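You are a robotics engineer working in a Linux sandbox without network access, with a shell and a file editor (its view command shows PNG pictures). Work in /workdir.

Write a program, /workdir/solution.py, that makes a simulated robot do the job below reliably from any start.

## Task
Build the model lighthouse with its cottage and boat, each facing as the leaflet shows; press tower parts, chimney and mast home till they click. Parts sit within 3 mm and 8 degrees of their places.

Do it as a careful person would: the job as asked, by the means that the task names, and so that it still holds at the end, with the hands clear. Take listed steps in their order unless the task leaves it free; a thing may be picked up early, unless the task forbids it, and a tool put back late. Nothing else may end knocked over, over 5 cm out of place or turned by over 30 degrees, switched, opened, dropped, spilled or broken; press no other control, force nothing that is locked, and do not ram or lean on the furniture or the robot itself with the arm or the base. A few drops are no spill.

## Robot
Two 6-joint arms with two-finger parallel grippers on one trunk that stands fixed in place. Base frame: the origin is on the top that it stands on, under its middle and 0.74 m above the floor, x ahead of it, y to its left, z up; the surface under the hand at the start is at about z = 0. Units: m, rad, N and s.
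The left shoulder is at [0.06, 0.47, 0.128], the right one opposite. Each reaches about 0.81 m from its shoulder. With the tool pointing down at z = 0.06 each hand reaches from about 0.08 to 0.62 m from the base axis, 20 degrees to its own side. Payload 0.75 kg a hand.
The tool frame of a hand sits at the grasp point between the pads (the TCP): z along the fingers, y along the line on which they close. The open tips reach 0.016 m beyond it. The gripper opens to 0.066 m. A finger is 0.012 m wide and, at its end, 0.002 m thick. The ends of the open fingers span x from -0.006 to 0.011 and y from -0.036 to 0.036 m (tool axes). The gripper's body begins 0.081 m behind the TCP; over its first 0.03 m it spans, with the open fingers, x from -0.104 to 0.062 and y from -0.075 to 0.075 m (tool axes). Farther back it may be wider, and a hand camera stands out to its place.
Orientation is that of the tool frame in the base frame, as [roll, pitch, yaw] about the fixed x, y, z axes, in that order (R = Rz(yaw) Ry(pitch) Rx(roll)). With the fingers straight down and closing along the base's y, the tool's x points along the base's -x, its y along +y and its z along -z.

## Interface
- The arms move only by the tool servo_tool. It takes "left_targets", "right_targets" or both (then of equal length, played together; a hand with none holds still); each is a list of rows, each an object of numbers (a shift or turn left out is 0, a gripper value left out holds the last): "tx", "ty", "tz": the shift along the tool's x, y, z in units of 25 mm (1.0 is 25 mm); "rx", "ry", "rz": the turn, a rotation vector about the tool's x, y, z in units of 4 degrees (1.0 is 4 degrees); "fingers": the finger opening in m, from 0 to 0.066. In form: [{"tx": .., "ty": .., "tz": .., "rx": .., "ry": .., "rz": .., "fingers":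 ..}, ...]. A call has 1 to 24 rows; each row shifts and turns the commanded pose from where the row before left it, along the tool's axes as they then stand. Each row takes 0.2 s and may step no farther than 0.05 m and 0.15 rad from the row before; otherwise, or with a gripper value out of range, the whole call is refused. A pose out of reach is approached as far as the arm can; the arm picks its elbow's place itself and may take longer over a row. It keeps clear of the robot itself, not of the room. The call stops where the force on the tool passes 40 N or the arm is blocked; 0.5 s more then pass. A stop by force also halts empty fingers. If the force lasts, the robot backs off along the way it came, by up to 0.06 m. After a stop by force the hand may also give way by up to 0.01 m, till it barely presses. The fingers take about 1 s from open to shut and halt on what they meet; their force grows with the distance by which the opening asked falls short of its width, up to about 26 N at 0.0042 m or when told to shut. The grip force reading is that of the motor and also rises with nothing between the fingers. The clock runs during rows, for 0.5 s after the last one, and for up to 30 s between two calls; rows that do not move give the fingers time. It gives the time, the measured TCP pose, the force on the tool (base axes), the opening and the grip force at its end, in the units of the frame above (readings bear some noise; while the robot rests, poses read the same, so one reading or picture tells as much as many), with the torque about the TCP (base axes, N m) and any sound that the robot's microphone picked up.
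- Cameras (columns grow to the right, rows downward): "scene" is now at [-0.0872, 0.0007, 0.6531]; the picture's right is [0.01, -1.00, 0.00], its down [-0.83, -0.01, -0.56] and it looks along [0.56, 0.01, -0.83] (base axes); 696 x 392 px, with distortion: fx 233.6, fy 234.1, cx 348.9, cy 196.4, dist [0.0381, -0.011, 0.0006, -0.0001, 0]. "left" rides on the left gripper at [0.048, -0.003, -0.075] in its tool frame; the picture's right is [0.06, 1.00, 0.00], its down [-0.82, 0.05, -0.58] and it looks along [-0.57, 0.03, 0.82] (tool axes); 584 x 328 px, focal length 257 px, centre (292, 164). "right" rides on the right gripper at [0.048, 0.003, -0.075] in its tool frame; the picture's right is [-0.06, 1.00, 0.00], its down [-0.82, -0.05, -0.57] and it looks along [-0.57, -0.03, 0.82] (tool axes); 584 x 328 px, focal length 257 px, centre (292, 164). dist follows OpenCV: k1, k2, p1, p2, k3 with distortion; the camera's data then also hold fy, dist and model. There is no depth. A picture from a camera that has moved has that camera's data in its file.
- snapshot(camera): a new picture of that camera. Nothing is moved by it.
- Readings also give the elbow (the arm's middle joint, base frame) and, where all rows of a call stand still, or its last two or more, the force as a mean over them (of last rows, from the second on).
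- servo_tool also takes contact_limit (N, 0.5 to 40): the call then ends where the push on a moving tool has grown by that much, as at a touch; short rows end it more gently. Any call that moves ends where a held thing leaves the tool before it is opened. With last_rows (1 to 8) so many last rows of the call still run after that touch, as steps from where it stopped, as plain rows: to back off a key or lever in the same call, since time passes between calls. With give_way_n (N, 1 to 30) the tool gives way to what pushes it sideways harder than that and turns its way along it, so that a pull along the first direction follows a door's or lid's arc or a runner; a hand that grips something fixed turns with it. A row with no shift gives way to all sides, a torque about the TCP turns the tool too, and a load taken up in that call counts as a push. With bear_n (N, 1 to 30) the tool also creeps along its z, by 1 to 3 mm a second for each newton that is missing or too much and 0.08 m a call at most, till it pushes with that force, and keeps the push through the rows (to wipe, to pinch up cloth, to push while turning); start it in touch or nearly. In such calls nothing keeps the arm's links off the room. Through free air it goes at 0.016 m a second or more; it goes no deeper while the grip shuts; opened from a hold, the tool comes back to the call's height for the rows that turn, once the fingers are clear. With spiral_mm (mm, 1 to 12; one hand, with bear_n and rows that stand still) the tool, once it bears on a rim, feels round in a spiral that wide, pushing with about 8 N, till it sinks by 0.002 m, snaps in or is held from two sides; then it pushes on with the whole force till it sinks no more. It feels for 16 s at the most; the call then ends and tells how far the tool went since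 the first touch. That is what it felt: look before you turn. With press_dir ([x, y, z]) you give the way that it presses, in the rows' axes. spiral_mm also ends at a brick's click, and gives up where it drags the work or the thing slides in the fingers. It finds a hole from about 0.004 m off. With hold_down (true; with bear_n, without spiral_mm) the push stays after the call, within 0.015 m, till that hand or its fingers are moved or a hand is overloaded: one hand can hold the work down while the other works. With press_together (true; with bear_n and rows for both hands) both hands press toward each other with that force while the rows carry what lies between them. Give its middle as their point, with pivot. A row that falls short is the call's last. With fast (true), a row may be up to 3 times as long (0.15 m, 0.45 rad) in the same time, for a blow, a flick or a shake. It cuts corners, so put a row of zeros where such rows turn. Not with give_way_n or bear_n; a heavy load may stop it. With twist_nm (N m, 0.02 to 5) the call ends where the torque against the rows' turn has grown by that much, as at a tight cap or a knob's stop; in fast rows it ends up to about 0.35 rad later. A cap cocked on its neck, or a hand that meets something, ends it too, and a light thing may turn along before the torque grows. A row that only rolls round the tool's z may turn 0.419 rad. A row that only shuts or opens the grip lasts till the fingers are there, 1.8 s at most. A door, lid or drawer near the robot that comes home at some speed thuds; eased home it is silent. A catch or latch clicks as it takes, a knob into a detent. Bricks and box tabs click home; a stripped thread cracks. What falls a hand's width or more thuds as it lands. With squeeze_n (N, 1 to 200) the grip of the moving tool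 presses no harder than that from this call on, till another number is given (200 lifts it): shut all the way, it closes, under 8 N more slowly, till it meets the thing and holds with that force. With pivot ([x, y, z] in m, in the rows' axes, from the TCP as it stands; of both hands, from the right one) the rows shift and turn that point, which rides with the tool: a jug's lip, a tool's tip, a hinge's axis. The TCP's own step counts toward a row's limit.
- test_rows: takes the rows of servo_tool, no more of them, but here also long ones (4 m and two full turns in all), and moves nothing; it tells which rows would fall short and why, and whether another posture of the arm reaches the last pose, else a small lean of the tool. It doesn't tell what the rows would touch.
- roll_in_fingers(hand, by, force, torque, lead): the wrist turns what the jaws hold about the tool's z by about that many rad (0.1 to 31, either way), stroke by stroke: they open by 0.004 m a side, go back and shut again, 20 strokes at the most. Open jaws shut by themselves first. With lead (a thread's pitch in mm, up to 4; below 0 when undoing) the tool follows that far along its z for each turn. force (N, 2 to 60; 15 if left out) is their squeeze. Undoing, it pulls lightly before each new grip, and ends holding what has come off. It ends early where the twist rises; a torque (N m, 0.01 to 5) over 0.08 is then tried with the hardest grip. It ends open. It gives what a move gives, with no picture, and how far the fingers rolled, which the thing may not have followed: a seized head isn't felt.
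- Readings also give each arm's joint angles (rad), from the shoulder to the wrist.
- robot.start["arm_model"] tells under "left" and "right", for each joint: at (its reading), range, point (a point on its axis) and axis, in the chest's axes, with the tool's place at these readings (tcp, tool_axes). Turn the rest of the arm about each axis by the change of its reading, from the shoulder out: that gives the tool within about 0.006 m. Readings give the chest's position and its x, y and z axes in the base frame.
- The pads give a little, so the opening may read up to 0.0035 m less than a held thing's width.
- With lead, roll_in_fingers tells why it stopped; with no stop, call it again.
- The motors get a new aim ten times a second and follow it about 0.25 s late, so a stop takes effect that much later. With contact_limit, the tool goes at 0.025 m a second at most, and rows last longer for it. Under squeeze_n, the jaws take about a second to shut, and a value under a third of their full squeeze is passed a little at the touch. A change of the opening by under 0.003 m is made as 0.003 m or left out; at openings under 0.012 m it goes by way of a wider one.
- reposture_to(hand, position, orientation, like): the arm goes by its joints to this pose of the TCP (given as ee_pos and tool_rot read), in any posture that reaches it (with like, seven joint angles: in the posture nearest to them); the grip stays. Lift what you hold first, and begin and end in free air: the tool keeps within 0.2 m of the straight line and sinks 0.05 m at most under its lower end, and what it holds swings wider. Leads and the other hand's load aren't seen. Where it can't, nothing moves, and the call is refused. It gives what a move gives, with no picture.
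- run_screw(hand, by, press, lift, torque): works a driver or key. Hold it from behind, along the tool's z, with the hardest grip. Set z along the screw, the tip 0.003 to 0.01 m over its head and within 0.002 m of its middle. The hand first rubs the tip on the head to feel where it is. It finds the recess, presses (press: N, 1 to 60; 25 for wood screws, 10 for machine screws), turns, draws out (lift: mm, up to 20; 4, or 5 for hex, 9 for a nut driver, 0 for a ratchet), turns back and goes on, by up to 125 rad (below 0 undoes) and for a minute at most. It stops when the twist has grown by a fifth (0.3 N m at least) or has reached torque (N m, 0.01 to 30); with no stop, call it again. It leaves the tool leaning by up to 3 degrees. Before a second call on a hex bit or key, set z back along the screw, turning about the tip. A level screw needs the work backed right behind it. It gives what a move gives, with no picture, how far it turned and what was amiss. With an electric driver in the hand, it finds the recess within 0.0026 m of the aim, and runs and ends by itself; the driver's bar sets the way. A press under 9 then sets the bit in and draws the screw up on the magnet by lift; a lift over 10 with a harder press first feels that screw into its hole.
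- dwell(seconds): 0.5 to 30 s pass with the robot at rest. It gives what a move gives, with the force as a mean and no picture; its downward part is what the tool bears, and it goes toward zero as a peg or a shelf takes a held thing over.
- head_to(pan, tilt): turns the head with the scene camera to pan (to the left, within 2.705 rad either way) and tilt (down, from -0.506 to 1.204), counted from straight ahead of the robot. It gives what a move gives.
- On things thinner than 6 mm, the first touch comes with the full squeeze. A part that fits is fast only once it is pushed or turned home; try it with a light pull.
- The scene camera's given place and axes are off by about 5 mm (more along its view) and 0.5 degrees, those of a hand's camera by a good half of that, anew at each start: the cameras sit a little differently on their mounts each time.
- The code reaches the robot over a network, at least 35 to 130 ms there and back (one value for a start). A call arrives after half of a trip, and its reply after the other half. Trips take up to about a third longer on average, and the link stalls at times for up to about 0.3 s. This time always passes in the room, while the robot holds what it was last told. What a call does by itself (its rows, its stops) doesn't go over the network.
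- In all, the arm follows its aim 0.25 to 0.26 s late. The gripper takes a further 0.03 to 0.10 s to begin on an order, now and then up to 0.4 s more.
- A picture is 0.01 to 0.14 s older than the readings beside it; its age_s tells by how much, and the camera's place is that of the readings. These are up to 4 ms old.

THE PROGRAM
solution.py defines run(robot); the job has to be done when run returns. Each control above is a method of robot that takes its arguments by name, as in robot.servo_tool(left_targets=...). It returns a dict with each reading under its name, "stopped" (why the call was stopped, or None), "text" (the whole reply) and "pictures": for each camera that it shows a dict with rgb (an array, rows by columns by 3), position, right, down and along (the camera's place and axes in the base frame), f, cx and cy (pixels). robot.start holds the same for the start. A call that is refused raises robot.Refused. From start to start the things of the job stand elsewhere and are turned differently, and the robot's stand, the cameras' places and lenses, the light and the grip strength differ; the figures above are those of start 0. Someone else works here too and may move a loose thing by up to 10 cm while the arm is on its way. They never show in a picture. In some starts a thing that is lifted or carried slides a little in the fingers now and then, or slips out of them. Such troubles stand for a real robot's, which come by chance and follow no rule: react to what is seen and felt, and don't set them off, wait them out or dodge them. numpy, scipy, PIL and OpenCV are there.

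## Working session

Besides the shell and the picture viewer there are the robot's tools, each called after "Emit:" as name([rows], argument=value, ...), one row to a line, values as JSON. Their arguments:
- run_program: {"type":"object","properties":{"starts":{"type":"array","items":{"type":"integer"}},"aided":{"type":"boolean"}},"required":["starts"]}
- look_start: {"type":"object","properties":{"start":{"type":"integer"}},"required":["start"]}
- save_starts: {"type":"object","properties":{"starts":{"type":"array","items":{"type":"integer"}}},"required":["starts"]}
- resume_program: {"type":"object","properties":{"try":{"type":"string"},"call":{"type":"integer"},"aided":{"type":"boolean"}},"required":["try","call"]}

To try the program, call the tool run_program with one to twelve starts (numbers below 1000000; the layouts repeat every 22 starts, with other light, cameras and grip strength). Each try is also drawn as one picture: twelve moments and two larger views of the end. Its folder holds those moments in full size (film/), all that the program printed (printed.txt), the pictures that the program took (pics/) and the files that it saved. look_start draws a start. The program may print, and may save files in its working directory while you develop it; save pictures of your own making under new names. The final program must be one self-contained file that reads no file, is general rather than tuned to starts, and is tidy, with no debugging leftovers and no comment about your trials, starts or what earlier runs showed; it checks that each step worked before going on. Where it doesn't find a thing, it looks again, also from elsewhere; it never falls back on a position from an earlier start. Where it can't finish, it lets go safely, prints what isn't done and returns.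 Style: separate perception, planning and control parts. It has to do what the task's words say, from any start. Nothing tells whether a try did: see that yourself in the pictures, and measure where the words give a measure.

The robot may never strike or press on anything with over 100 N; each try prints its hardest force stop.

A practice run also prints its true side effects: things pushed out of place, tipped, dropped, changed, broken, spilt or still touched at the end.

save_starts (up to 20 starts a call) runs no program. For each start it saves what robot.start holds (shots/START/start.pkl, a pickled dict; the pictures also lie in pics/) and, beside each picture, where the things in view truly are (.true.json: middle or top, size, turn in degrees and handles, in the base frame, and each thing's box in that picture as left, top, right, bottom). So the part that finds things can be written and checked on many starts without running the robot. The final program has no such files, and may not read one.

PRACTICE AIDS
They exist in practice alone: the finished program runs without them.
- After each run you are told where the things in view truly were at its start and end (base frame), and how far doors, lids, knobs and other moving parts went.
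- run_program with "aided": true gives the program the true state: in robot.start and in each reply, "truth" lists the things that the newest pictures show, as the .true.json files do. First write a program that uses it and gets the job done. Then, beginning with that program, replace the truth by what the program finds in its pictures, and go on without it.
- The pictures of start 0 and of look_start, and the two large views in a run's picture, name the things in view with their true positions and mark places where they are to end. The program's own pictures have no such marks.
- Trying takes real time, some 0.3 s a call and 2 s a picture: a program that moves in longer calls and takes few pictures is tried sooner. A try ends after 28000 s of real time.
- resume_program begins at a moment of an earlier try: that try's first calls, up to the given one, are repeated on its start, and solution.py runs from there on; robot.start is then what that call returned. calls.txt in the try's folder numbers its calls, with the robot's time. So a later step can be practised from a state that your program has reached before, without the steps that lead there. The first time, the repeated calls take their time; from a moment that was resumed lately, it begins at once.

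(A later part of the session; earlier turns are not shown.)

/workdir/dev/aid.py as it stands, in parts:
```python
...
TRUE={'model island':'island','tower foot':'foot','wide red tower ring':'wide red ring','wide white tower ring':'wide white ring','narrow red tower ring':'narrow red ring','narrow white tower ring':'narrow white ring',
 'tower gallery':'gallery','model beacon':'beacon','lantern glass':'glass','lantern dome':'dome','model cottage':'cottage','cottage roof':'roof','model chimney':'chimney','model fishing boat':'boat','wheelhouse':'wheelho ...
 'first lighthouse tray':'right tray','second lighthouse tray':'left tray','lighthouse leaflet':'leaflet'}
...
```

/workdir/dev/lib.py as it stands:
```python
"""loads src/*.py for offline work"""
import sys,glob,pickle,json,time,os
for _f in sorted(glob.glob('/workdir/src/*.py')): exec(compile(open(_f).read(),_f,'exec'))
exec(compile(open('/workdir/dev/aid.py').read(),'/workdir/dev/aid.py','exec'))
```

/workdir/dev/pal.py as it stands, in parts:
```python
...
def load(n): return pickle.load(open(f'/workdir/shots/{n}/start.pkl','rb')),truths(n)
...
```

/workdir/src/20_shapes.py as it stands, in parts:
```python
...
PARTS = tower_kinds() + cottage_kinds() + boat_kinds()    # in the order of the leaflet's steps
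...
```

```bash
cd /workdir && cat src/70_arm.py src/30_kin.py src/00_head.py; cat dev/x_trace.py
```

```text
# ======================================================================================
# Control: one arm
# ======================================================================================

ROW_SHIFT, ROW_TURN = 0.025, 4 * DEG
LAG_RISING = np.array([3, -8, 0, 8, 7, 8]) * 0.001    # by so much the command leads a joint whose angle grows
LAG_FALLING = np.array([-3, -31, -12, -8, -7, -8]) * 0.001
LAG_RESTING = (LAG_RISING + LAG_FALLING) / 2
SHOULDER_SLACK = (-0.024, -0.009)    # a shoulder whose command leads it by anything between these stays put


class Arm:
    """Moves one soft arm, keeping track of the pose that it has been told to take."""

    def __init__(self, robot, world, side):
        self.robot, self.world, self.side, self.tool = robot, world, side, world.tools[side]
        self.command = reading(robot.start, side)
        self.aim = self.tool.joints    # where the joints are meant to be
        self.reply = robot.start

    def digest(self, reply):
        for side in SIDES:
            self.world.tools[side].note(joints_in(reply, side))
            self.world.openings[side] = reply[side + "_opening"]
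        self.reply = self.world.hear(reply)
        if reply["stopped"]:
            self.command, self.aim = reading(reply, self.side), self.tool.joints
            raise Trouble(reply["stopped"])

    def send(self, commands, fingers=None):
        """Plays commanded joint angles as rows."""
        poses = [self.command]
        for pose in forward(self.side, np.array(commands)):
            last, step = poses[-1], difference(pose, poses[-1])
            count = int(max(norm(step[:3]) / 0.048, norm(step[3:]) / 0.145)) + 1
            poses += [nudge(last, step * share) for share in np.arange(1, count + 1) / count]
        for first in range(0, len(poses) - 1, 24):
            batch = poses[first:first + 25]
            steps = [difference(inverse(last) @ pose, np.eye(4)) / np.repeat([ROW_SHIFT, ROW_TURN], 3) for last, pose in zip(batch, batch[1:])]
            rows = [dict(zip(("tx", "ty", "tz", "rx", "ry", "rz"), step.tolist())) for step in steps]
            if fingers is not None:
                rows[0]["fingers"] = float(np.clip(fingers, 0, WIDE_OPEN))
            reply = self.robot.servo_tool(**{self.side + "_targets": rows})
            self.command = batch[-1]
            self.digest(reply)

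    def sync(self, command):
        """Sets the command outright by the robot's own joint move, as rows only ever add to it."""
        pose = forward(self.side, command)
        try:
            reply = self.robot.reposture_to(hand=self.side, position=pose[:3, 3].tolist(), like=np.insert(command, 2, 0).tolist(),
                                            orientation=Rotation.from_matrix(pose[:3, :3]).as_euler("xyz").tolist())
        except self.robot.Refused:
            return
        self.command = pose
        self.digest(reply)

    def commanded(self):
        joints = backward(self.side, self.command)
        return joints if np.abs(joints - self.tool.joints).max() < 0.6 else self.tool.joints

    def sweep(self, start, end, pace, eased=False):
        """Commands along the straight line between two sets of joint angles, at most a pace apart."""
        if not np.isfinite(end).all():
            raise Trouble(f"the {self.side} arm can't reach so far")
        count = 1
        while True:
            shares = np.linspace(0, 1, count + 1)
            line = start + (end - start) * (shares - eased * np.sin(2 * np.pi * shares) / 9)[:, None]
            poses = forward(self.side, line)
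            steps = np.array([difference(after, before) for before, after in zip(poses, poses[1:])])
            excess = max(norm(steps[:, :3]).max() / pace, norm(steps[:, 3:]).max() / min(6 * pace, 0.14))
            if excess <= 1:
                return list(line[1:])
            count = max(count + 1, int(count * excess))

    def follow(self, path, pace=0.04):
        """Moves through sets of joint angles, leading each joint by what its friction will hold back."""
        commands, start = [self.commanded()], self.tool.joints
        for end in path:
            lag = np.where(np.abs(end - start) < 0.002, commands[-1] - start, np.where(end > start, LAG_RISING, LAG_FALLING))
            commands += self.sweep(commands[-1], start + lag, 0.03)
            commands += self.sweep(start + lag, end + lag, pace, eased=True)
            start = end
        self.aim = start
        self.send(commands[1:])

    def travel(self, goal):
        """Goes to these joint angles round whatever is in the way."""
        if not np.isfinite(goal).all():
            raise Trouble(f"the {self.side} arm can't reach so far")
        self.follow(plan_path(self.world, self.side, goal))
        self.sync(self.commanded())

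    def creep(self, aim):
        """A short step that also makes up for most of the error left by the last."""
        command = self.commanded() + aim - self.aim + 0.6 * (self.aim - self.tool.joints)
        way = aim[1] - self.tool.joints[1]
        if abs(way) > 0.003:
            command[1] = max(command[1], aim[1] + SHOULDER_SLACK[1]) if way > 0 else min(command[1], aim[1] + SHOULDER_SLACK[0])
        self.aim = aim
        self.command_to(command)

    def command_to(self, command):
        self.send(self.sweep(self.commanded(), command, 0.005))

    def relax(self):
        """Stops pushing, and stays where it is."""
        self.aim = self.tool.joints
        self.command_to(self.aim + LAG_RESTING)

    def force(self):
        return norm(np.array(self.reply[self.side + "_contact_force"]))

    def error(self):
        """How far the fingertips are from where they are meant to be."""
        return apply(self.tool.placed(), PAD / 2) - apply(self.tool.at(self.aim), PAD / 2)

    def grip(self, opening):
        self.send([self.commanded()] * 2, fingers=opening)

    def shoot(self):
        return self.world.take(self.world.hear(self.robot.snapshot(camera=self.side))["pictures"][self.side], self.side)


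class Stroke:
    """Lowers and lifts the tool by the shoulder, whose lag tells the force, while the waist and the wrist steer it sideways."""

    STEERING = [0, 1, 3, 4]
    BREAKAWAY = 0.006    # beyond the lag at which the shoulder comes to rest

    def __init__(self, arm):
        self.arm, self.stay = arm, arm.commanded()

    def matrix(self):
        return jacobian(self.arm.side, self.arm.tool.joints)[:3]

    def landing(self, point, height):
        """Where the shoulder takes a point of the tool when it lowers it to a height."""
        way = self.matrix()[:, 1]
        return (point + way * (height - point[2]) / way[2])[:2]

    def steer(self, shift):
        self.stay[self.STEERING] += np.linalg.pinv(self.matrix()[:, self.STEERING]) @ shift

    def send(self, lag, brace=0):
        command = self.stay + brace
        command[1] = self.arm.tool.joints[1] + lag
        self.arm.aim = self.arm.tool.joints
        self.arm.command_to(command)

    def push(self, force, borne):
        """Sinks by a little, or pushes with this force. The other joints are braced for the force that is borne."""
        per_newton = yielding(self.arm.side, self.arm.tool.joints, -UP)
        self.send(LAG_RISING[1] + self.BREAKAWAY + force * per_newton[1], borne * per_newton)

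    def lift(self, effort):
        self.send(LAG_FALLING[1] - effort * self.BREAKAWAY)
# ======================================================================================
# Geometry: arms
# ======================================================================================

SIDES = ("left", "right")
OTHER = {"left": "right", "right": "left"}
SHOULDER = {"left": np.array([0.06, 0.47, 0.128]), "right": np.array([0.06, -0.47, 0.128])}
SENSE = {"left": -1, "right": 1}
UPPER_ARM, FOREARM, HAND = np.array([0.05955, 0, 0.3]), 0.3, 0.1997
LOWEST = np.array([-3.0, -1.75, 0.36, -3.0, 0.25, -3.0])
HIGHEST = np.array([3.0, 1.2, 2.55, 3.0, 2.15, 3.0])
WIDE_OPEN = 0.066


def links(side, joints):
    """The frames of the upper arm, the forearm and the tool at these joint angles."""
    q = np.moveaxis(np.asarray(joints, float), -1, 0)
    sense = SENSE[side]
    upper = turn(2, sense * q[0]) @ turn(1, q[1])
    elbow = SHOULDER[side] + upper @ UPPER_ARM
    fore = upper @ turn(1, q[2]) @ turn(2, sense * q[3])
    hand = fore @ turn(1, q[4]) @ turn(2, sense * q[5])
    tcp = elbow + FOREARM * fore[..., 2] + HAND * hand[..., 2]
    return frame(SHOULDER[side], upper), frame(elbow, fore), frame(tcp, hand)


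def forward(side, joints):
    return links(side, joints)[2]


def backward(side, tool):
    """The joint angles that put the tool there; NaN where it is out of reach."""
    wrist = tool[..., :3, 3] - HAND * tool[..., :3, 2] - SHOULDER[side]
    upper, crook = norm(UPPER_ARM), np.arctan2(UPPER_ARM[0], UPPER_ARM[2])
    cosine = (norm(wrist) ** 2 - upper ** 2 - FOREARM ** 2) / (2 * upper * FOREARM)
    bend = np.where(np.abs(cosine) < 1, np.arccos(np.clip(cosine, -1, 1)), np.nan)
    waist = np.arctan2(wrist[..., 1], wrist[..., 0])
    shoulder = (np.arctan2(norm(wrist[..., :2]), wrist[..., 2]) - crook
                - np.arctan2(FOREARM * np.sin(bend), upper + FOREARM * np.cos(bend)))
    rest = turn(1, -shoulder - bend - crook) @ turn(2, -waist) @ tool[..., :3, :3]
    sense = SENSE[side]
    return np.stack([sense * waist, shoulder, bend + crook,
                     sense * np.arctan2(rest[..., 1, 2], rest[..., 0, 2]),
                     np.arccos(np.clip(rest[..., 2, 2], -1, 1)),
                     sense * np.arctan2(rest[..., 2, 1], -rest[..., 2, 0])], -1)


def within_range(joints):
    return ((joints > LOWEST) & (joints < HIGHEST)).all(-1)


def jacobian(side, joints):
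    """How the tool shifts and turns with each joint."""
    upper, fore, tool = links(side, joints)
    sense, wrist = SENSE[side], tool[..., :3, 3] - HAND * tool[..., :3, 2]
    axes = np.stack(np.broadcast_arrays(sense * UP, upper[..., :3, 1], upper[..., :3, 1], sense * fore[..., :3, 2],
                                        fore[..., :3, 1], sense * tool[..., :3, 2]), -2)
    points = np.stack([upper[..., :3, 3]] * 2 + [fore[..., :3, 3]] + [wrist] * 3, -2)
    return np.swapaxes(np.concatenate([np.cross(axes, tool[..., None, :3, 3] - points), axes], -1), -1, -2)


def leaning(azimuth, lean):
    """The tool's rotation with the fingers leaning from straight down toward the azimuth.

    With a positive lean the hand's camera is on the lower side.
    """
    return turn(2, azimuth) @ turn(1, np.pi - np.asarray(lean))
"""Builds the model lighthouse, its cottage and its boat on the island.

Geometry    frames, the shapes of the kit and the kinematics of the arms
Perception  finds things in pictures and keeps a joint estimate of things, arms and cameras
Planning    chooses grasps, regrasps, viewpoints and collision-free paths
Control     moves the soft arms accurately, picks, fits, presses and checks each part

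Lengths are in metres and angles in radians, except in the shapes, which are drawn in millimetres.
"""
from collections import Counter
from contextlib import suppress
from dataclasses import dataclass, field
from functools import lru_cache

import cv2
import numpy as np
from scipy.sparse.csgraph import dijkstra
from scipy.spatial import ConvexHull
from scipy.spatial.transform import Rotation

MM = 0.001
DEG = np.pi / 180
UP = np.array([0.0, 0.0, 1.0])


class Trouble(Exception):
    """A step did not work."""


class GiveUp(Exception):
    """The job can't be finished."""
# tracing wrapper round the real program: log.txt (details), short prints, overlay pictures v###.jpg, checkpoints ck####.pkl
exec(open('/workdir/dev/aid.py').read())
import sys,pickle,time,traceback,os,io
LOG=open('log.txt','w',buffering=1)
def log(*a): print(*a,file=LOG)
CAP=globals().get('CAP',1700); CAP_S=globals().get('CAP_S',4000); T0=time.time(); RESUME=globals().get('RESUME'); HOOK=globals().get('HOOK'); FIX=globals().get('FIX')
class Spy:
    def __init__(s,robot):
        s.robot,s.start,s.Refused,s.truth,s.n,s.log=robot,robot.start,robot.Refused,{},0,[]; s.see(robot.start)
    def see(s,r):
        for t in r.get('truth') or []:
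            if t['name'] in TRUE: s.truth[TRUE[t['name']]]=dict(t,n=s.n)
    def __getattr__(s,name):
        def call(**kw):
            if s.n>CAP or time.time()-T0>CAP_S: raise SystemError('dev cap')
            try: r=getattr(s.robot,name)(**kw)
            except s.Refused as e: log('REFUSED',s.n,name,e); s.log.append((name,kw,None)); raise
            s.n+=1; s.see(r); s.log.append((name,kw,{k:v for k,v in r.items() if k!='text'} if KEEP else None))
            if r.get('stopped') or r.get('heard'): log('  !!',s.n,(r.get('stopped') or '')[:150],r.get('heard',''))
            return r
        return call
KEEP=True; SPY=None
class Pk(pickle.Pickler):
    def persistent_id(s,o):
        if isinstance(o,Kind): return 'kind:'+o.name
        if isinstance(o,Spy): return 'robot:'
        if isinstance(o,type) and globals().get(o.__name__) is o and o.__name__ not in('Counter','Rotation'): return 'class:'+o.__name__
class Upk(pickle.Unpickler):
    def persistent_load(s,p):
        a,b=p.split(':'); return KINDS[b] if a=='kind' else SPY if a=='robot' else globals()[b]
def checkpoint(job):
    with open('ck%04d.pkl'%SPY.n,'wb') as f: Pk(f).dump(job)
def short(n): return n if ' ' not in n else ''.join(x[0] for x in n.split())
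def wrap_method(cls,name,before=None,after=None):
    f=getattr(cls,name)
    def g(self,*a,**k):
        if before: before(self,*a,**k)
        r=f(self,*a,**k)
        if after: after(self,r,*a,**k)
        return r
    setattr(cls,name,g)
def true_rel(w,name):
    """error of the estimate, judged from the island"""
    T=SPY.truth
    if name not in T or T[name]['n']!=SPY.n or 'island' not in T: return ''
    k=KINDS[name]; P=inverse(w.things['island'].placed())@w.things[name].placed(); Q=inverse(true_pose(T['island']))
    e=apply(P,k.mesh.middle)-apply(Q,T[name]['centre'])
    if isinstance(w.things[name].parent,Tool) and k.on!='island' and k.on in T and T[k.on]['n']==SPY.n and w.things[k.on].home:
        e=e-(apply(inverse(w.things['island'].placed()),w.things[k.on].middle())-apply(Q,T[k.on]['centre']))
    return ' err[%s]'%' '.join('%.1f'%v for v in true_pose(T['island'])[:3,:3]@e/MM)+(' yaw %.0f'%np.degrees(wrap(heading(P)-heading(Q)-T[name]['yaw']*DEG)))*(not k.round)+' tilt %d/%.0f'%(T[name]['tilt'],np.degrees(np.arccos(np.clip(P[2,2],-1,1))))
FOCUS=[None]
def after_look(s,shot,arm,things,shifted=()):
    w=s.world; f=FOCUS[0]
    log('  look',SPY.n,arm.side[0],' '.join('%s %.2f%s'%(short(k)[:5],v,'!'*(w.things[k] in shot.absent)) for k,v in shot.qualities.items()),true_rel(w,f.name) if f is not None and not f.lost else '')
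    B=w.bodies(); cv2.imwrite('v%04d.jpg'%SPY.n,label(draw(shot.view,B,[i for i,t in enumerate(w.present()) if t.name in shot.qualities],s=1.5),'%d %s'%(SPY.n,f.name if f else '')),[1,88])
wrap_method(Scout,'look',after=after_look)
def state(arm,tag):
    r=arm.reply; s=arm.side; f=FOCUS[0]; w=arm.world; x=''
    if f is not None and f.parent is arm.tool and w.knows(f.kind.on):
        m=w.misfit(f); d=m[:3]/MM
        if norm(d)<60: x=' rel[%.1f %.1f %.1f] tilt %.1f'%(*d,norm(m[3:5])/DEG)
    log('   ',SPY.n,tag,'e[%.1f %.1f %.1f]'%tuple(arm.error()/MM),'lag',' '.join('%d'%v for v in (arm.commanded()-arm.tool.joints)*1e3),'F %.0f %.0f %.0f'%tuple(r[s+'_contact_force']),'op %.1f'%(r[s+'_opening']/MM),x)
wrap_method(Arm,'creep',after=lambda a,r,*x,**k:state(a,'creep' if k.get('upright',True) else 'lower'))
wrap_method(Arm,'command_to',after=lambda a,r,*x:state(a,'cmd') if sys._getframe(2).f_code.co_name not in('creep','send') else 0)
wrap_method(Arm,'grip',after=lambda a,r,*x:state(a,'grip'))
wrap_method(Arm,'travel',after=lambda a,r,*x:state(a,'travel'))
def begin(tag):
    def f(h,*a):
        FOCUS[0]=h.thing; m=h.move; T=(m.source if tag=='pick' else m.target)@m.hold.tool
        log('==',SPY.n,tag,h.thing.name,m.side,'exact' if m.hold.exact else 'pinch','w%.0f'%(m.hold.width/MM),'lean %.0f'%np.degrees(np.arctan2(-T[2,0],-T[2,2])),'at',T[:3,3].round(3),'q',h.arm.tool.joints_for(T).round(2))
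    return f
for nm in('grasp','fit','set_down'): wrap_method(Handler,nm,before=begin('pick' if nm=='grasp' else nm))
wrap_method(Handler,'back_off',before=lambda h:log('==',SPY.n,'back off'))
wrap_method(Handler,'press',after=lambda h,r,*a:log('  pressed',r))
wrap_method(World,'sits',after=lambda w,r,t,*a:0 if a else log('  sits',t.name,r,six(w.misfit(t))))
wrap_method(Scout,'accept',before=lambda s,t:log('  accept',six(s.world.misfit(t)),'owed',sum(k.clicks for k in stack(t.kind))-s.world.clicks[stack(t.kind)[0]]))
def ins(s,t): FOCUS[0]=t; log('==',SPY.n,'inspect',t.name)
wrap_method(Scout,'inspect',before=ins,after=lambda s,r,t:log('  examined',t.examined,six(s.world.misfit(t))))
wrap_method(Stroke,'push',after=lambda s,r,f,b:state(s.arm,('press%d' if sys._getframe(2).f_code.co_name=='press' else 'lower%d')%f))
wrap_method(Stroke,'lift',after=lambda s,r,f:state(s.arm,'lift'))
def ex(s,t,*a): FOCUS[0]=t; log('==',SPY.n,'examine',t.name,t.middle().round(3))
wrap_method(Scout,'examine',before=ex,after=lambda s,r,t,*a:log('  examined',t.examined,true_rel(s.world,t.name) if t.examined else ''))
def se(s,*a):
    m=[k.name for k in PARTS if not s.world.knows(k.name)]
    if m: log('==',SPY.n,'search',m)
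wrap_method(Scout,'search',before=se)
wrap_method(Scout,'survey_table',before=lambda s:log('==',SPY.n,'survey_table'))
wrap_method(Job,'step',before=lambda j,k:checkpoint(j))
_identify=identify
def identify(*a):
    r=_identify(*a); log('  identified',' '.join('%s %.2f'%(short(t.name),v) for t,v in r.items())); return r
_recognise=recognise
def recognise(w,v,t,p):
    r=_recognise(w,v,t,p); log('  recognised %.2f'%r,not t.lost); return r
_facings=facings
def facings(*a):
    P,sc=_facings(*a); far=np.abs(wrap((np.arange(len(sc))-sc.argmax())*2*np.pi/len(sc)))>.22; log('  facings best',sc.argmax(),'margin %.0f'%-sc[far].max()); return P,sc
_init=Trouble.__init__
def init(self,*a): _init(self,*a); log('TROUBLE',SPY.n,str(self)[:200])
Trouble.__init__=init
if RESUME:
    def _resume(job,robot):
        job.__dict__.update(Upk(open('/workdir/runs/%s/ck%04d.pkl'%RESUME,'rb')).load().__dict__); SPY.n=RESUME[1]; job.prepare=lambda:job.__dict__.pop('prepare'); FIX and FIX(job)
    Job.__init__=_resume
if HOOK: HOOK()
_run=run
def run(robot):
    global SPY
    SPY=Spy(robot); t=time.time()
    try: _run(SPY)
    except Exception: log(traceback.format_exc()); print(traceback.format_exc()[-300:])
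    finally:
        print('calls',SPY.n,'real %.0f'%(time.time()-t))
        if KEEP: pickle.dump((SPY.start,SPY.log),open('log.pkl','wb'))
```

```bash
cd /workdir && cat dev/t33.py; ls runs | tail -30 | tr '\n' ' '; grep -c "pop" runs/*/log.txt | grep -v ":0"
```

```text
exec(open('/workdir/dev/lib.py').read())
import re
run,a,b=sys.argv[1],int(sys.argv[2]),int(sys.argv[3])
start,L=pickle.load(open(f'/workdir/runs/{run}/log.pkl','rb')); L=[l for l in L if l[2] is not None]
tag={}; n0=None
for l in open(f'/workdir/runs/{run}/log.txt'):
    t=l.split()
    if n0 is None and t[0]=='==': n0=int(t[1]); n0=0 if n0<5 else n0
    if len(t)>1 and t[0].isdigit(): tag[int(t[0])]=t[1].ljust(7)+(' '+l[l.find('rel')+3:].split(']')[0]+']' if 'rel' in l else '')+' L '+' '.join(t[t.index('lag')+2:t.index('lag')+6:1])
Z=dict(zip([p.name for p in PARTS],np.array([30,68,102,136,170,204,218.5,218,249.6])))
last=None;xy=None
for i,(n,kw,r) in list(enumerate(L,n0))[:b-n0]:
    T={TRUE.get(t['name']):t for t in r.get('truth') or []}
    if 'foot' in T: xy=np.array(T['foot']['centre'][:2])
    elif xy is None and 'gallery' in T: xy=np.array(T['gallery']['centre'][:2])
    if i+1<a or xy is None: continue
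    s=' '.join('%s%s%s'%(''.join(x[0] for x in k.name.split()),'+%.0f'%dz if dz>.6 else '','/%d'%T[k.name]['tilt'] if T[k.name]['tilt'] else '')+('@%.0f'%T[k.name]['yaw'] if len(sys.argv)>4 else '') for k in PARTS[:9] if k.name in T and norm(T[k.name]['centre'][:2]-xy)<.02 and abs(dz:=T[k.name]['foot_top_z'][0]/MM-Z[k.name])<14)
    print(i+1,tag.get(i+1,n[:4]),'|',s,r.get('heard') or '')
011_start0 012_start0 013_start0 013_start3 014_start3 015_start3 016_start0 016_start4 017_start1 017_start10 017_start11 017_start2 017_start3 017_start5 017_start6 017_start7 017_start8 017_start9 018_start0 019_start0 020_start0 021_start0 022_start0 023_start0 023_start1 023_start2 024_start1 024_start2 025_start2 026_start2 runs/023_start0/log.txt:2
runs/023_start1/log.txt:1
runs/023_start2/log.txt:1
runs/024_start1/log.txt:47
runs/024_start2/log.txt:5
runs/025_start2/log.txt:17
runs/026_start2/log.txt:2
```

```bash
cd /workdir && for r in 023_start0 023_start1 023_start2 024_start1 024_start2 025_start2; do echo "--- $r"; grep -E "^==.*(fit|pick)|!!" runs/$r/log.txt | awk '/^==/{if($3=="fit")printf "\n%s fit %s %s: ",$2,$4,$5; next}{ $1=""; printf "%s;",substr($0,1,30)}'; echo; done; grep -c . runs/025_start2/log.txt; grep -n "pop" runs/025_start2/log.txt | head -20
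```

```text
--- 023_start0

88 fit foot right:  126 snap;
162 fit wide red:  194 snap;
226 fit wide white:  251 snap; 282 stopped in row 9 (right h;
320 fit narrow red:  359 snap;
395 fit narrow white:  450 pop; 454 snap;
486 fit gallery right:  530 pop; 531 snap;
567 fit beacon right:  644 snap; 1206 stopped (left hand): the; 1208 stopped (left hand): the; 1210 stopped (left hand): the; 1212 stopped (left hand): the; 1265 stopped (left hand): the;
--- 023_start1

65 fit foot right:  118 snap;
154 fit wide red:  180 snap;
212 fit wide white:  326 snap;
358 fit narrow red:  440 pop; 441 snap;
488 fit narrow white:  512 snap;
544 fit gallery right:  584 snap; 1306 stopped in row 10 (right;
--- 023_start2

69 fit foot right:  89 snap;
121 fit wide red:  144 snap;
176 fit wide white:  204 snap;
237 fit narrow red: 
414 fit narrow red:  436 snap, pop;
472 fit narrow white:  496 snap;
--- 024_start1

65 fit foot right:  87 snap;
124 fit wide red:  149 snap;
182 fit wide white:  204 snap;
237 fit narrow red:  255 snap;
288 fit narrow white:  311 snap;
344 fit gallery right:  361 pop; 362 pop; 363 snap, snap; 409 pop; 410 snap;
454 fit beacon right:  491 pop; 496 snap; 497 pop; 500 snap; 505 pop; 506 snap; 512 pop; 516 snap; 548 pop; 550 snap; 554 pop; 557 snap; 558 pop; 561 snap; 566 pop; 578 snap; 583 pop; 584 snap; 587 pop; 625 snap; 627 pop; 631 snap; 633 pop; 634 snap; 644 pop; 652 snap; 653 pop; 663 snap; 665 pop; 668 snap; 714 pop; 734 snap; 736 pop; 743 snap; 752 pop; 755 snap; 758 pop; 763 snap; 797 pop; 803 snap; 804 pop; 812 snap; 813 pop; 826 snap; 828 pop; 831 snap; 832 pop; 834 snap; 835 pop; 837 snap; 868 pop; 869 snap; 872 pop; 877 snap; 885 pop; 889 snap; 890 pop; 891 snap; 892 pop; 901 snap; 904 pop; 908 snap; 909 pop; 912 snap;
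944 fit glass right:  984 snap; 989 pop; 990 snap; 991 pop; 995 snap; 1004 pop; 1009 snap; 1016 pop; 1019 snap;
1052 fit dome right:  1071 snap; 1074 pop; 1077 snap; 1079 pop; 1081 snap; 1094 pop; 1097 snap, pop; 1101 pop; 1102 pop, snap; 1108 snap; 1109 pop; 1114 snap; 1131 thud, thud;
1305 fit dome right:  1329 snap; 1334 pop; 1341 snap;
--- 024_start2

107 fit foot right:  128 snap; 172 stopped in row 9 (right h;
214 fit wide red:  235 snap;
268 fit wide white:  291 snap;
324 fit narrow red:  346 snap, pop; 347 snap;
380 fit narrow white:  400 snap;
433 fit gallery right:  451 pop; 452 snap, snap;
485 fit beacon right:  501 pop; 502 snap; 519 stopped in row 1 (right h; 520 snap; 523 pop;
1335 fit glass right: 
--- 025_start2
 514 pop; 515 pop; 524 snap; 569 pop; 570 snap; 736 pop; 739 snap; 759 pop; 761 snap; 762 pop; 763 snap; 786 pop; 787 snap; 808 pop; 811 snap; 947 pop; 952 snap;
1032 fit beacon right: 
1079 fit glass right:  1116 snap; 1118 pop; 1119 snap; 1141 pop; 1143 snap; 1191 pop; 1192 snap; 1194 pop; 1197 snap;
1239 fit dome right:  1264 snap; 1267 pop; 1269 snap; 1296 pop; 1297 snap; 1319 pop; 1323 snap; 1345 pop; 1347 snap;
1393 fit cottage left: 
1447 fit roof left: 
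1176
57:  !! 514  pop
59:  !! 515  pop
118:  !! 569  pop
301:  !! 736  pop
327:  !! 759  pop
332:  !! 762  pop
359:  !! 786  pop
384:  !! 808  pop
537:  !! 947  pop
715:  !! 1118  pop
741:  !! 1141  pop
795:  !! 1191  pop
800:  !! 1194  pop
877:  !! 1267  pop
909:  !! 1296  pop
935:  !! 1319  pop
964:  !! 1345  pop
```

```bash
cd /workdir && python3 dev/t33.py 024_start1 564 664 | cut -c1-150 | awk '{k=$0; sub(/^[^|]*\|/,"",k); if(k!=p) print; p=k}'; echo; python3 dev/t33.py 025_start2 510 575 | awk '{k=$0; sub(/^[^|]*\|/,"",k); if(k!=p) print; p=k}'
```

```text
564 press9  [-1.3 -1.6 -4.7] L 12 4 -3 13 | f wrr wwr nrr nwr g b+2 
565 press12 [-2.0 -2.4 -4.7] L 16 12 -4 11 | f wrr wwr/1 nrr/1 nwr/1 g/1 b+2 
566 press15 [-1.7 -2.7 -4.8] L 22 15 -3 19 | f wrr wwr nrr/1 nwr/1 g/1 b+2 pop
567 press18 [-2.1 -2.7 -4.7] L 26 21 -4 22 | f wrr/1 wwr/1 nrr/1 nwr/1 g/1 b+2 
568 press21 [-2.3 -2.7 -4.7] L 31 24 -6 28 | f wrr/1 wwr/1 nrr/1 nwr/1 g/1 b+2/1 
569 press24 [-2.5 -2.7 -4.7] L 37 25 -5 35 | f wrr/1 wwr/1 nrr/1 nwr/1 g/1 b/1 
571 press27 [-2.5 -2.3 -4.7] L 41 31 -7 34 | f wrr wwr/1 nrr/1 nwr/1 g/1 b/1 
573 press33 [-3.2 -2.9 -4.6] L 49 42 -3 37 | f wrr/1 wwr/1 nrr/1 nwr/1 g/1 b/1 
574 press33 [-3.2 -3.1 -4.6] L 50 42 -6 29 | f wrr/1 wwr/1 nrr/1 nwr/1 g/1 b+2/1 
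576 press33 [-2.8 -2.8 -4.5] L 49 42 -11 16 | f wrr wwr/1 nrr/1 nwr/1 g/1 b/1 
577 press33 [-1.5 -2.1 -4.6] L 51 36 -7 26 | f wrr wwr nrr nwr g b/2 
578 cmd     [-1.7 -2.1 -4.6] L -19 -6 -1 0 | f wrr wwr nrr nwr g/1 b+2/2 snap
579 press3  [-1.9 -2.2 -4.4] L 2 -4 0 -3 | f wrr wwr nrr/1 nwr/1 g/1 b+2/2 
581 press9  [-2.0 -2.3 -4.4] L 12 5 0 11 | f wrr wwr/1 nrr/1 nwr/1 g/1 b+2/2 
583 press15 [-3.7 -3.7 -4.3] L 22 19 -5 9 | f wrr/1 wwr/1 nrr/1 nwr/1 g/1 b+2/1 pop
584 press15 [-3.7 -3.5 -4.2] L 21 19 -4 2 | f wrr wwr/1 nrr/1 nwr/2 g/2 b+2/1 snap
585 press15 [-2.9 -3.4 -4.4] L 21 17 -2 1 | f wrr wwr/1 nrr/1 nwr/1 g/1 b+2/1 
586 press18 [-1.8 -2.1 -4.7] L 25 18 -6 19 | f wrr wwr nrr nwr g b/2 
587 press21 [-1.9 -2.4 -4.7] L 31 21 -5 28 | f wrr wwr nrr nwr g/1 b/2 pop
588 press24 [-2.8 -2.6 -4.5] L 36 27 -8 30 | f wrr/1 wwr/1 nrr/1 nwr/1 g/1 b/2 
589 press27 [-3.4 -3.1 -4.4] L 41 33 -6 31 | f wrr/1 wwr/1 nrr/1 nwr/1 g/1 b+2/1 
592 press27 [-3.0 -2.8 -4.4] L 39 30 -4 21 | f wrr wwr/1 nrr/1 nwr/1 g/1 b/2 
594 press33 [-2.8 -3.2 -4.5] L 49 37 -10 35 | f wrr/1 wwr/1 nrr/1 nwr/1 g/1 b/2 
595 cmd     [-3.9 -3.1 -4.5] L -19 -3 -7 -6 | f wrr/1 wwr/1 nrr/1 nwr/1 g/1 b+2/1 
597 grip    L -17 -6 0 0 | f wrr wwr/3 nrr+1/3 nwr+1/3 g/3 b+2/3 
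598 creep   L -16 -17 1 0 | f wrr wwr+1/1 nrr+1/1 nwr+1/1 g+1/1 b+2/1 
599 creep   L -16 -16 2 -8 | f wrr wwr+1 nrr+2 nwr+2 g+2 b+2 
621 grip    L -9 0 0 -7 | f wrr wwr+1 nrr+1 nwr+2 g+2 b+2 
622 press3  [-0.3 0.4 -0.7] L 1 -3 0 0 | f wrr wwr+1 nrr+1 nwr+1 g+1 b+2 
625 press12 [-0.8 -0.9 -1.9] L 15 11 1 15 | f wrr wwr nrr nwr g b snap
626 press15 [-1.1 -1.1 -2.0] L 22 15 1 23 | f wrr wwr nrr nwr g b 
627 press18 [-1.6 -1.4 -2.3] L 26 20 0 25 | f wrr wwr nrr nwr g b pop
628 press21 [-2.0 -2.4 -2.6] L 31 24 -1 24 | f wrr wwr nrr/1 nwr/1 g/1 b/1 
630 press21 [-1.4 -1.5 -3.0] L 30 21 -1 18 | f wrr wwr nrr nwr g b 
631 press24 [-1.4 -1.5 -2.9] L 36 26 1 24 | f wrr wwr nrr nwr g b snap
632 press27 [-1.6 -1.8 -3.0] L 41 29 -1 28 | f wrr wwr nrr nwr g b 
633 press27 [-1.6 -2.1 -4.2] L 39 29 0 20 | f wrr wwr nrr nwr g b/1 pop
634 press27 [-1.3 -1.5 -4.8] L 40 26 -3 22 | f wrr wwr nrr nwr g b snap
635 press30 [-1.2 -1.5 -4.8] L 46 29 0 30 | f wrr wwr nrr nwr g b 
639 cmd     [-1.6 -1.4 -5.1] L -19 -6 4 0 | f wrr wwr nrr nwr g b+2 
642 press9  [-1.3 -1.5 -4.9] L 12 6 0 14 | f wrr wwr nrr nwr g b 
643 press12 [-1.6 -1.6 -4.9] L 16 12 0 19 | f wrr wwr nrr nwr g b+2 
644 press15 [-1.9 -1.9 -4.9] L 22 15 0 27 | f wrr wwr nrr nwr g b+2 pop
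645 press18 [-1.9 -2.2 -5.0] L 26 20 -1 34 | f wrr wwr nrr nwr g/1 b 
646 press21 [-2.9 -3.3 -5.0] L 33 24 0 34 | f wrr/1 wwr/1 nrr/1 nwr/1 g/1 b/1 
651 press24 [-2.0 -2.1 -4.9] L 36 23 -2 28 | f wrr wwr nrr nwr g/1 b/1 
652 press27 [-1.9 -2.2 -4.9] L 40 27 -1 38 | f wrr wwr nrr nwr g b/1 snap
653 press30 [-2.5 -2.7 -4.9] L 44 35 -7 38 | f wrr wwr nrr/1 nwr/1 g/1 b/1 pop
654 press33 [-2.4 -2.9 -4.9] L 50 38 -8 44 | f wrr wwr nrr/1 nwr/1 g/1 b/1 
655 cmd     [-2.8 -2.6 -4.9] L -19 -6 2 0 | f wrr wwr/1 nrr/1 nwr/1 g/1 b+2/1 
656 press3  [-2.1 -2.4 -4.8] L 1 -5 1 2 | f wrr wwr nrr nwr/1 g/1 b+2/1 
657 press6  [-2.0 -2.0 -5.1] L 6 -1 0 13 | f wrr wwr nrr nwr g b+2/1 
658 press9  [-2.7 -2.6 -5.1] L 12 4 0 15 | f wrr wwr nrr/1 nwr/1 g/1 b+2/1 
659 press12 [-2.9 -3.2 -4.7] L 16 12 0 16 | f wrr/1 wwr/1 nrr/1 nwr/1 g/1 b+2/1 
663 press21 [-4.8 -5.2 -4.4] L 31 28 -3 16 | f wrr wwr/2 nrr/2 nwr/2 g/2 b+2/2 snap
664 press21 [-3.5 -3.9 -4.8] L 29 25 -4 18 | f wrr wwr/1 nrr/1 nwr/1 g/1 b+2/2 

510 snap | f wrr wwr nrr nwr g+1 
514 creep   [-1.1 -1.0 0.2] L -37 4 1 -7 | f wrr/1 wwr/1 nrr/1 nwr/1 g/1 pop
515 creep   [-1.8 -1.5 1.4] L -34 2 0 -5 | f wrr wwr+1/1 nrr+1/1 nwr+2/1 g+1/1 pop
516 cmd     [-1.9 -1.8 1.3] L -19 -4 0 -2 | f wrr wwr+1/1 nrr+1/1 nwr+2/1 g+1/1 
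517 grip    L -20 -4 0 -6 | f wrr wwr+1 nrr+2 nwr+2 g+2 
521 grip    L -8 -10 -1 -6 | f wrr wwr+1 nrr+1 nwr+2 g+2 
522 press3  [0.6 0.5 0.4] L 2 -2 0 6 | f wrr wwr+1 nrr+1 nwr+1 g+1 
524 press9  [0.7 0.4 0.3] L 10 6 -5 11 | f wrr wwr+1 nrr+1 nwr+1 g+1 snap
525 press12 [0.5 0.3 0.2] L 16 8 -5 15 | f wrr wwr+1 nrr+1 nwr+1 g+1 
528 press21 [0.1 -0.2 -1.2] L 29 20 -6 17 | f wrr wwr nrr nwr g 
531 cmd     [0.0 -0.1 -3.9] L -23 0 -1 -6 | f wrr wwr nrr nwr+1 g+1 
532 cmd     [-0.6 -0.6 -4.1] L -18 -7 1 -2 | f wrr wwr nrr nwr g 
533 grip    L -19 0 2 -11 | f wrr wwr nrr nwr g+1 
541 press3  [0.4 0.2 -0.1] L 2 0 -2 1 | f wrr wwr nrr nwr g 
550 cmd     [-0.6 -0.9 -4.8] L -21 -8 1 -4 | f wrr wwr nrr nwr/1 g/1 
551 cmd     [-0.5 -0.7 -5.0] L -19 -8 -1 3 | f wrr wwr nrr nwr g 
552 grip    L -19 -8 -1 3 | f wrr wwr nrr nwr g+1 
559 grip    L -14 -11 0 -5 | f wrr wwr nrr nwr g 
569 press30 [-0.0 -0.1 -2.6] L 41 29 0 24 | f wrr wwr nrr nwr g pop
570 cmd     [-0.2 -0.6 -5.2] L -23 -6 1 -3 | f wrr wwr nrr nwr g snap
571 cmd     [-0.2 -0.8 -5.3] L -18 -7 -1 0 | f wrr wwr nrr nwr g 
572 grip    L -18 -7 -3 -1 | f wrr wwr nrr nwr g+1 
```

```bash
cd /workdir && cat > dev/t35.py <<'E'
exec(open('/workdir/dev/lib.py').read())
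run,a,b=sys.argv[1],int(sys.argv[2]),int(sys.argv[3])
start,L=pickle.load(open(f'/workdir/runs/{run}/log.pkl','rb')); L=[l for l in L if l[2] is not None]
n0=None
for l in open(f'/workdir/runs/{run}/log.txt'):
    t=l.split()
    if n0 is None and t[0]=='==': n0=int(t[1]); n0=0 if n0<5 else n0
last=None
for i,(n,kw,r) in list(enumerate(L,n0))[:b-n0]:
    T={TRUE.get(t['name']):t for t in r.get('truth') or []}
    if i+1<a: continue
    s=' '.join('%s(%s)'%(''.join(x[0] for x in k.name.split()),','.join('%g'%round(v*1000,2) for v in T[k.name]['centre'])) for k in PARTS[:6] if k.name in T)
    if s!=last or r.get('heard'): print(i+1,s,r.get('heard') or '')
    last=s
if len(sys.argv)>4: print(T['foot'],T['wide red ring'],r.keys())
E
python3 dev/t35.py 026_start2 462 612 v | awk 'NR<14 || NR%4==0' | cut -c1-900; sed -n 1,140p src/20_shapes.py | grep -n "ring\|foot\|peg" | head -30
```

```text
462 f(485,-114,54) wrr(485,-114,90) wwr(485,-114,124) nrr(485,-114,158) nwr(485,-114,192) g(485,-114,216) 
479 f(485,-114,54) wrr(485,-114,90) wwr(485,-114,124) nrr(485,-114,158) nwr(485,-114,192) g(484,-114,216) 
480 f(485,-114,54) wrr(485,-114,90) wwr(485,-114,124) nrr(485,-114,158) nwr(484,-114,192) g(484,-114,216) 
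481 f(485,-114,54) wrr(485,-114,90) wwr(485,-114,124) nrr(485,-114,158) nwr(485,-114,192) g(485,-114,216) 
482 f(485,-114,54) wrr(485,-114,90) wwr(485,-114,124) nrr(484,-114,158) nwr(484,-115,192) g(484,-115,216) 
483 f(485,-114,54) wrr(484,-114,90) wwr(484,-115,125) nrr(484,-115,159) nwr(484,-115,193) g(483,-116,216) pop
484 f(485,-114,54) wrr(484,-114,90) wwr(484,-115,125) nrr(484,-115,159) nwr(483,-116,193) g(483,-116,216) pop
485 f(485,-114,54) wrr(485,-114,90) wwr(484,-114,124) nrr(484,-114,159) nwr(484,-114,193) g(484,-114,216) snap
492 f(485,-114,54) wrr(484,-114,92) wwr(484,-114,126) nrr(484,-114,160) nwr(483,-114,194) g(483,-114,217) 
493 f(485,-114,54) wrr(484,-114,91) wwr(484,-114,126) nrr(484,-114,160) nwr(484,-114,194) g(484,-114,217) 
495 f(485,-114,54) wrr(484,-114,90) wwr(484,-114,124) nrr(484,-114,159) nwr(484,-114,193) g(484,-113,216) 
496 f(485,-114,54) wrr(484,-114,90) wwr(484,-114,124) nrr(484,-114,158) nwr(484,-114,193) g(484,-114,216) 
497 f(485,-114,54) wrr(484,-114,90) wwr(484,-114,124) nrr(484,-114,159) nwr(484,-114,193) g(484,-114,216) 
516 f(485,-114,54) wrr(485,-114,90) wwr(484,-114,124) nrr(485,-114,159) nwr(485,-114,193) g(485,-114,216) 
520 f(485,-114,54) wrr(484,-114,90) wwr(484,-114,124) nrr(484,-114,158) nwr(484,-114,193) g(484,-114,216) 
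529 f(485,-114,54) wrr(485,-114,90) wwr(484,-114,124) nrr(484,-114,158) nwr(484,-114,192) g(484,-114,215) 
552 f(485,-114,54) wrr(484,-115,90) wwr(484,-115,124) nrr(484,-115,159) nwr(484,-115,193) g(484,-115,216) 
556 f(485,-114,54) wrr(485,-114,91) wwr(485,-114,125) nrr(485,-114,159) nwr(485,-114,194) g(485,-114,217) 
569 f(485,-114,54) wrr(484,-114,90) wwr(484,-114,124) nrr(484,-114,158) nwr(483,-114,192) g(483,-114,215) 
578 f(485,-114,54) wrr(485,-114,90) wwr(484,-114,124) nrr(484,-114,158) nwr(484,-114,192) g(484,-114,216) 
587 f(485,-114,54) wrr(484,-114,90) wwr(484,-114,124) nrr(484,-114,158) nwr(484,-114,192) g(485,-114,215) 
603 f(485,-114,54) wrr(485,-114,90) wwr(484,-114,124) nrr(484,-114,158) nwr(484,-114,192) g(484,-114,216) 
608 f(485,-114,54) wrr(485,-114,90) wwr(485,-114,124) nrr(485,-114,158) nwr(485,-114,192) g(484,-114,215) 
612 f(485,-114,54) wrr(485,-114,92) wwr(484,-114,126) nrr(484,-115,160) nwr(484,-115,194) g(483,-115,217) 
19:def loft(rings, materials):
20:    """A surface through rings of equally many points, as corners, triangles and their materials."""
21:    count = len(rings[0])
23:        materials = [materials] * (len(rings) - 1)
27:    return np.vstack(rings), np.r_[np.c_[a, b, b + count], np.c_[a, b + count, a + count]], np.r_[paint, paint]
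39:def hub(ring):
40:    return np.tile(np.mean(ring, 0), (len(ring), 1))
43:def closed(rings, material):
44:    return loft([hub(rings[0]), *rings, hub(rings[-1])], material)
69:def round_peg(radius, low, high, at=(0, 0), count=32):
73:def square_peg(width, depth, low, high, at=(0, 0)):
80:    ring = np.array([(left, y, low), (right, y, low), (right, y_high, high), (left, y_high, high)])
81:    ring = ring @ turn(2, quarter * np.pi / 2).T
82:    return loft([ring, hub(ring)], "navy")
```

```bash
cd /workdir && python3 dev/t33.py 024_start2 226 237; python3 dev/t33.py 024_start2 281 293; python3 dev/t33.py 024_start2 338 349; echo; python3 dev/t33.py 024_start1 194 206;  python3 dev/t33.py 024_start1 621 626
```

```text
226 snap | f 
227 lower0  [0.8 2.9 15.8] L -4 -8 1 1 | f 
228 lower0  [-0.1 2.1 13.0] L -3 -15 0 8 | f wrr+13/1 
229 lower0  [-1.2 1.2 11.2] L -1 -22 0 13 | f wrr+11 
230 lower0  [-2.0 0.3 10.7] L -6 -16 0 1 | f wrr+11/1 
231 lower3  [0.0 0.5 8.3] L -2 -15 0 6 | f wrr+9/1 
232 lower0  [-0.5 -0.3 6.1] L -8 -10 -1 -2 | f wrr+6/1 
233 press3  [-0.5 -0.4 1.0] L -12 5 1 -8 | f wrr+1/2 
234 press3  [-0.5 -0.4 0.5] L 3 2 0 -7 | f wrr/2 
235 press6  [-0.5 -0.6 -0.5] L 6 2 3 -4 | f wrr snap
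236 cmd     [-0.6 -0.6 -0.3] L -19 -6 0 0 | f wrr 
237 cmd     [-0.7 -0.6 -0.3] L -19 -6 0 0 | f wrr 
281 lower0  [-0.6 -0.2 7.6] L -7 -7 1 2 | f wrr wwr+7 
282 lower0  [-0.6 -0.2 5.4] L -6 -6 1 2 | f wrr wwr+5 
283 press3  [-0.3 -0.2 1.8] L -4 -5 0 1 | f wrr wwr+1/1 
284 press3  [-0.3 -0.2 1.5] L 0 -3 -1 -1 | f wrr wwr+1 
285 press6  [-0.3 -0.2 1.3] L 6 0 0 4 | f wrr wwr+1 
286 press9  [-0.5 -0.1 1.2] L 12 2 0 9 | f wrr wwr+1 
287 press12 [-0.6 -0.2 1.2] L 15 6 2 13 | f wrr wwr+1 
288 press15 [-0.8 -0.2 1.1] L 19 11 2 15 | f wrr wwr+1 
289 press18 [-1.2 -0.4 1.0] L 24 17 4 15 | f wrr wwr+1 
290 press21 [-1.1 -0.9 0.5] L 28 21 3 18 | f wrr wwr+1 
291 press24 [-1.0 -1.0 -1.0] L 30 26 1 21 | f wrr wwr snap
292 cmd     [-1.1 -1.0 -0.8] L -19 -5 -2 0 | f wrr wwr 
293 cmd     [-1.1 -1.0 -0.8] L -19 -5 0 0 | f wrr wwr 
338 lower3  [-0.5 0.7 14.3] L 0 -17 2 8 | f wrr wwr 
339 lower0  [-0.6 0.6 12.6] L -5 -17 2 8 | f wrr wwr nrr+13 
340 lower0  [-1.3 -0.0 11.6] L -4 -15 1 1 | f wrr wwr nrr+11/1 
341 lower0  [-1.3 -0.3 9.9] L -4 -16 0 0 | f wrr wwr nrr+10/1 
342 lower0  [-1.0 -0.1 9.9] L -1 -18 1 3 | f wrr wwr nrr+10/1 
343 lower3  [-0.2 -0.2 6.4] L -7 -12 0 0 | f wrr wwr nrr+6/2 
344 press3  [-0.5 -0.6 1.5] L -8 -1 0 -6 | f wrr wwr nrr+1/2 
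345 press3  [0.1 -0.2 1.1] L -3 7 1 -11 | f wrr wwr nrr+1/2 
346 press6  [0.3 -0.2 -0.5] L 6 6 1 -2 | f wrr wwr nrr snap, pop
347 press6  [0.2 -0.3 -0.4] L 5 9 1 -5 | f wrr wwr nrr snap
348 cmd     [0.0 -0.4 -0.2] L -18 -7 0 0 | f wrr wwr nrr 
349 cmd     [-0.1 -0.4 -0.1] L -19 -6 0 0 | f wrr wwr nrr 

194 snap | f wrr 
195 lower0  [0.7 -0.4 12.7] L -5 -7 0 2 | f wrr wwr+12 
196 lower0  [0.0 -0.1 11.0] L -4 -6 -4 1 | f wrr wwr+10 
197 lower0  [-1.0 -0.9 8.5] L -1 -13 -3 3 | f wrr wwr+8/1 
198 lower0  [-1.0 -0.9 8.5] L -2 -13 -3 3 | f wrr wwr+8/1 
199 lower3  [-0.8 -0.7 5.7] L -3 -11 -3 3 | f wrr wwr+5/1 
200 press3  [-0.9 -1.1 2.4] L -1 -8 3 1 | f wrr wwr+1/1 
201 press3  [-0.9 -0.9 2.2] L 2 -8 -2 1 | f wrr wwr+1/1 
202 press6  [-0.8 -0.8 1.8] L 4 0 -1 2 | f wrr wwr/1 
203 press9  [-0.4 -0.8 1.2] L 10 4 -2 8 | f wrr wwr/1 
204 press12 [-0.9 -0.8 0.7] L 17 7 -2 13 | f wrr wwr snap
205 cmd     [-1.0 -0.6 0.6] L -22 0 0 -7 | f wrr wwr 
206 cmd     [-1.0 -0.6 0.6] L -19 -6 0 0 | f wrr wwr 
621 grip    L -9 0 0 -7 | f wrr wwr+1 nrr+1 nwr+2 g+2 b+2 
622 press3  [-0.3 0.4 -0.7] L 1 -3 0 0 | f wrr wwr+1 nrr+1 nwr+1 g+1 b+2 
623 press6  [-0.3 0.4 -0.8] L 7 0 -2 9 | f wrr wwr+1 nrr+1 nwr+1 g+1 b+2 
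624 press9  [-0.9 0.4 -0.9] L 12 4 4 15 | f wrr wwr+1 nrr+1 nwr+1 g+1 b+2 
625 press12 [-0.8 -0.9 -1.9] L 15 11 1 15 | f wrr wwr nrr nwr g b snap
626 press15 [-1.1 -1.1 -2.0] L 22 15 1 23 | f wrr wwr nrr nwr g b 
```

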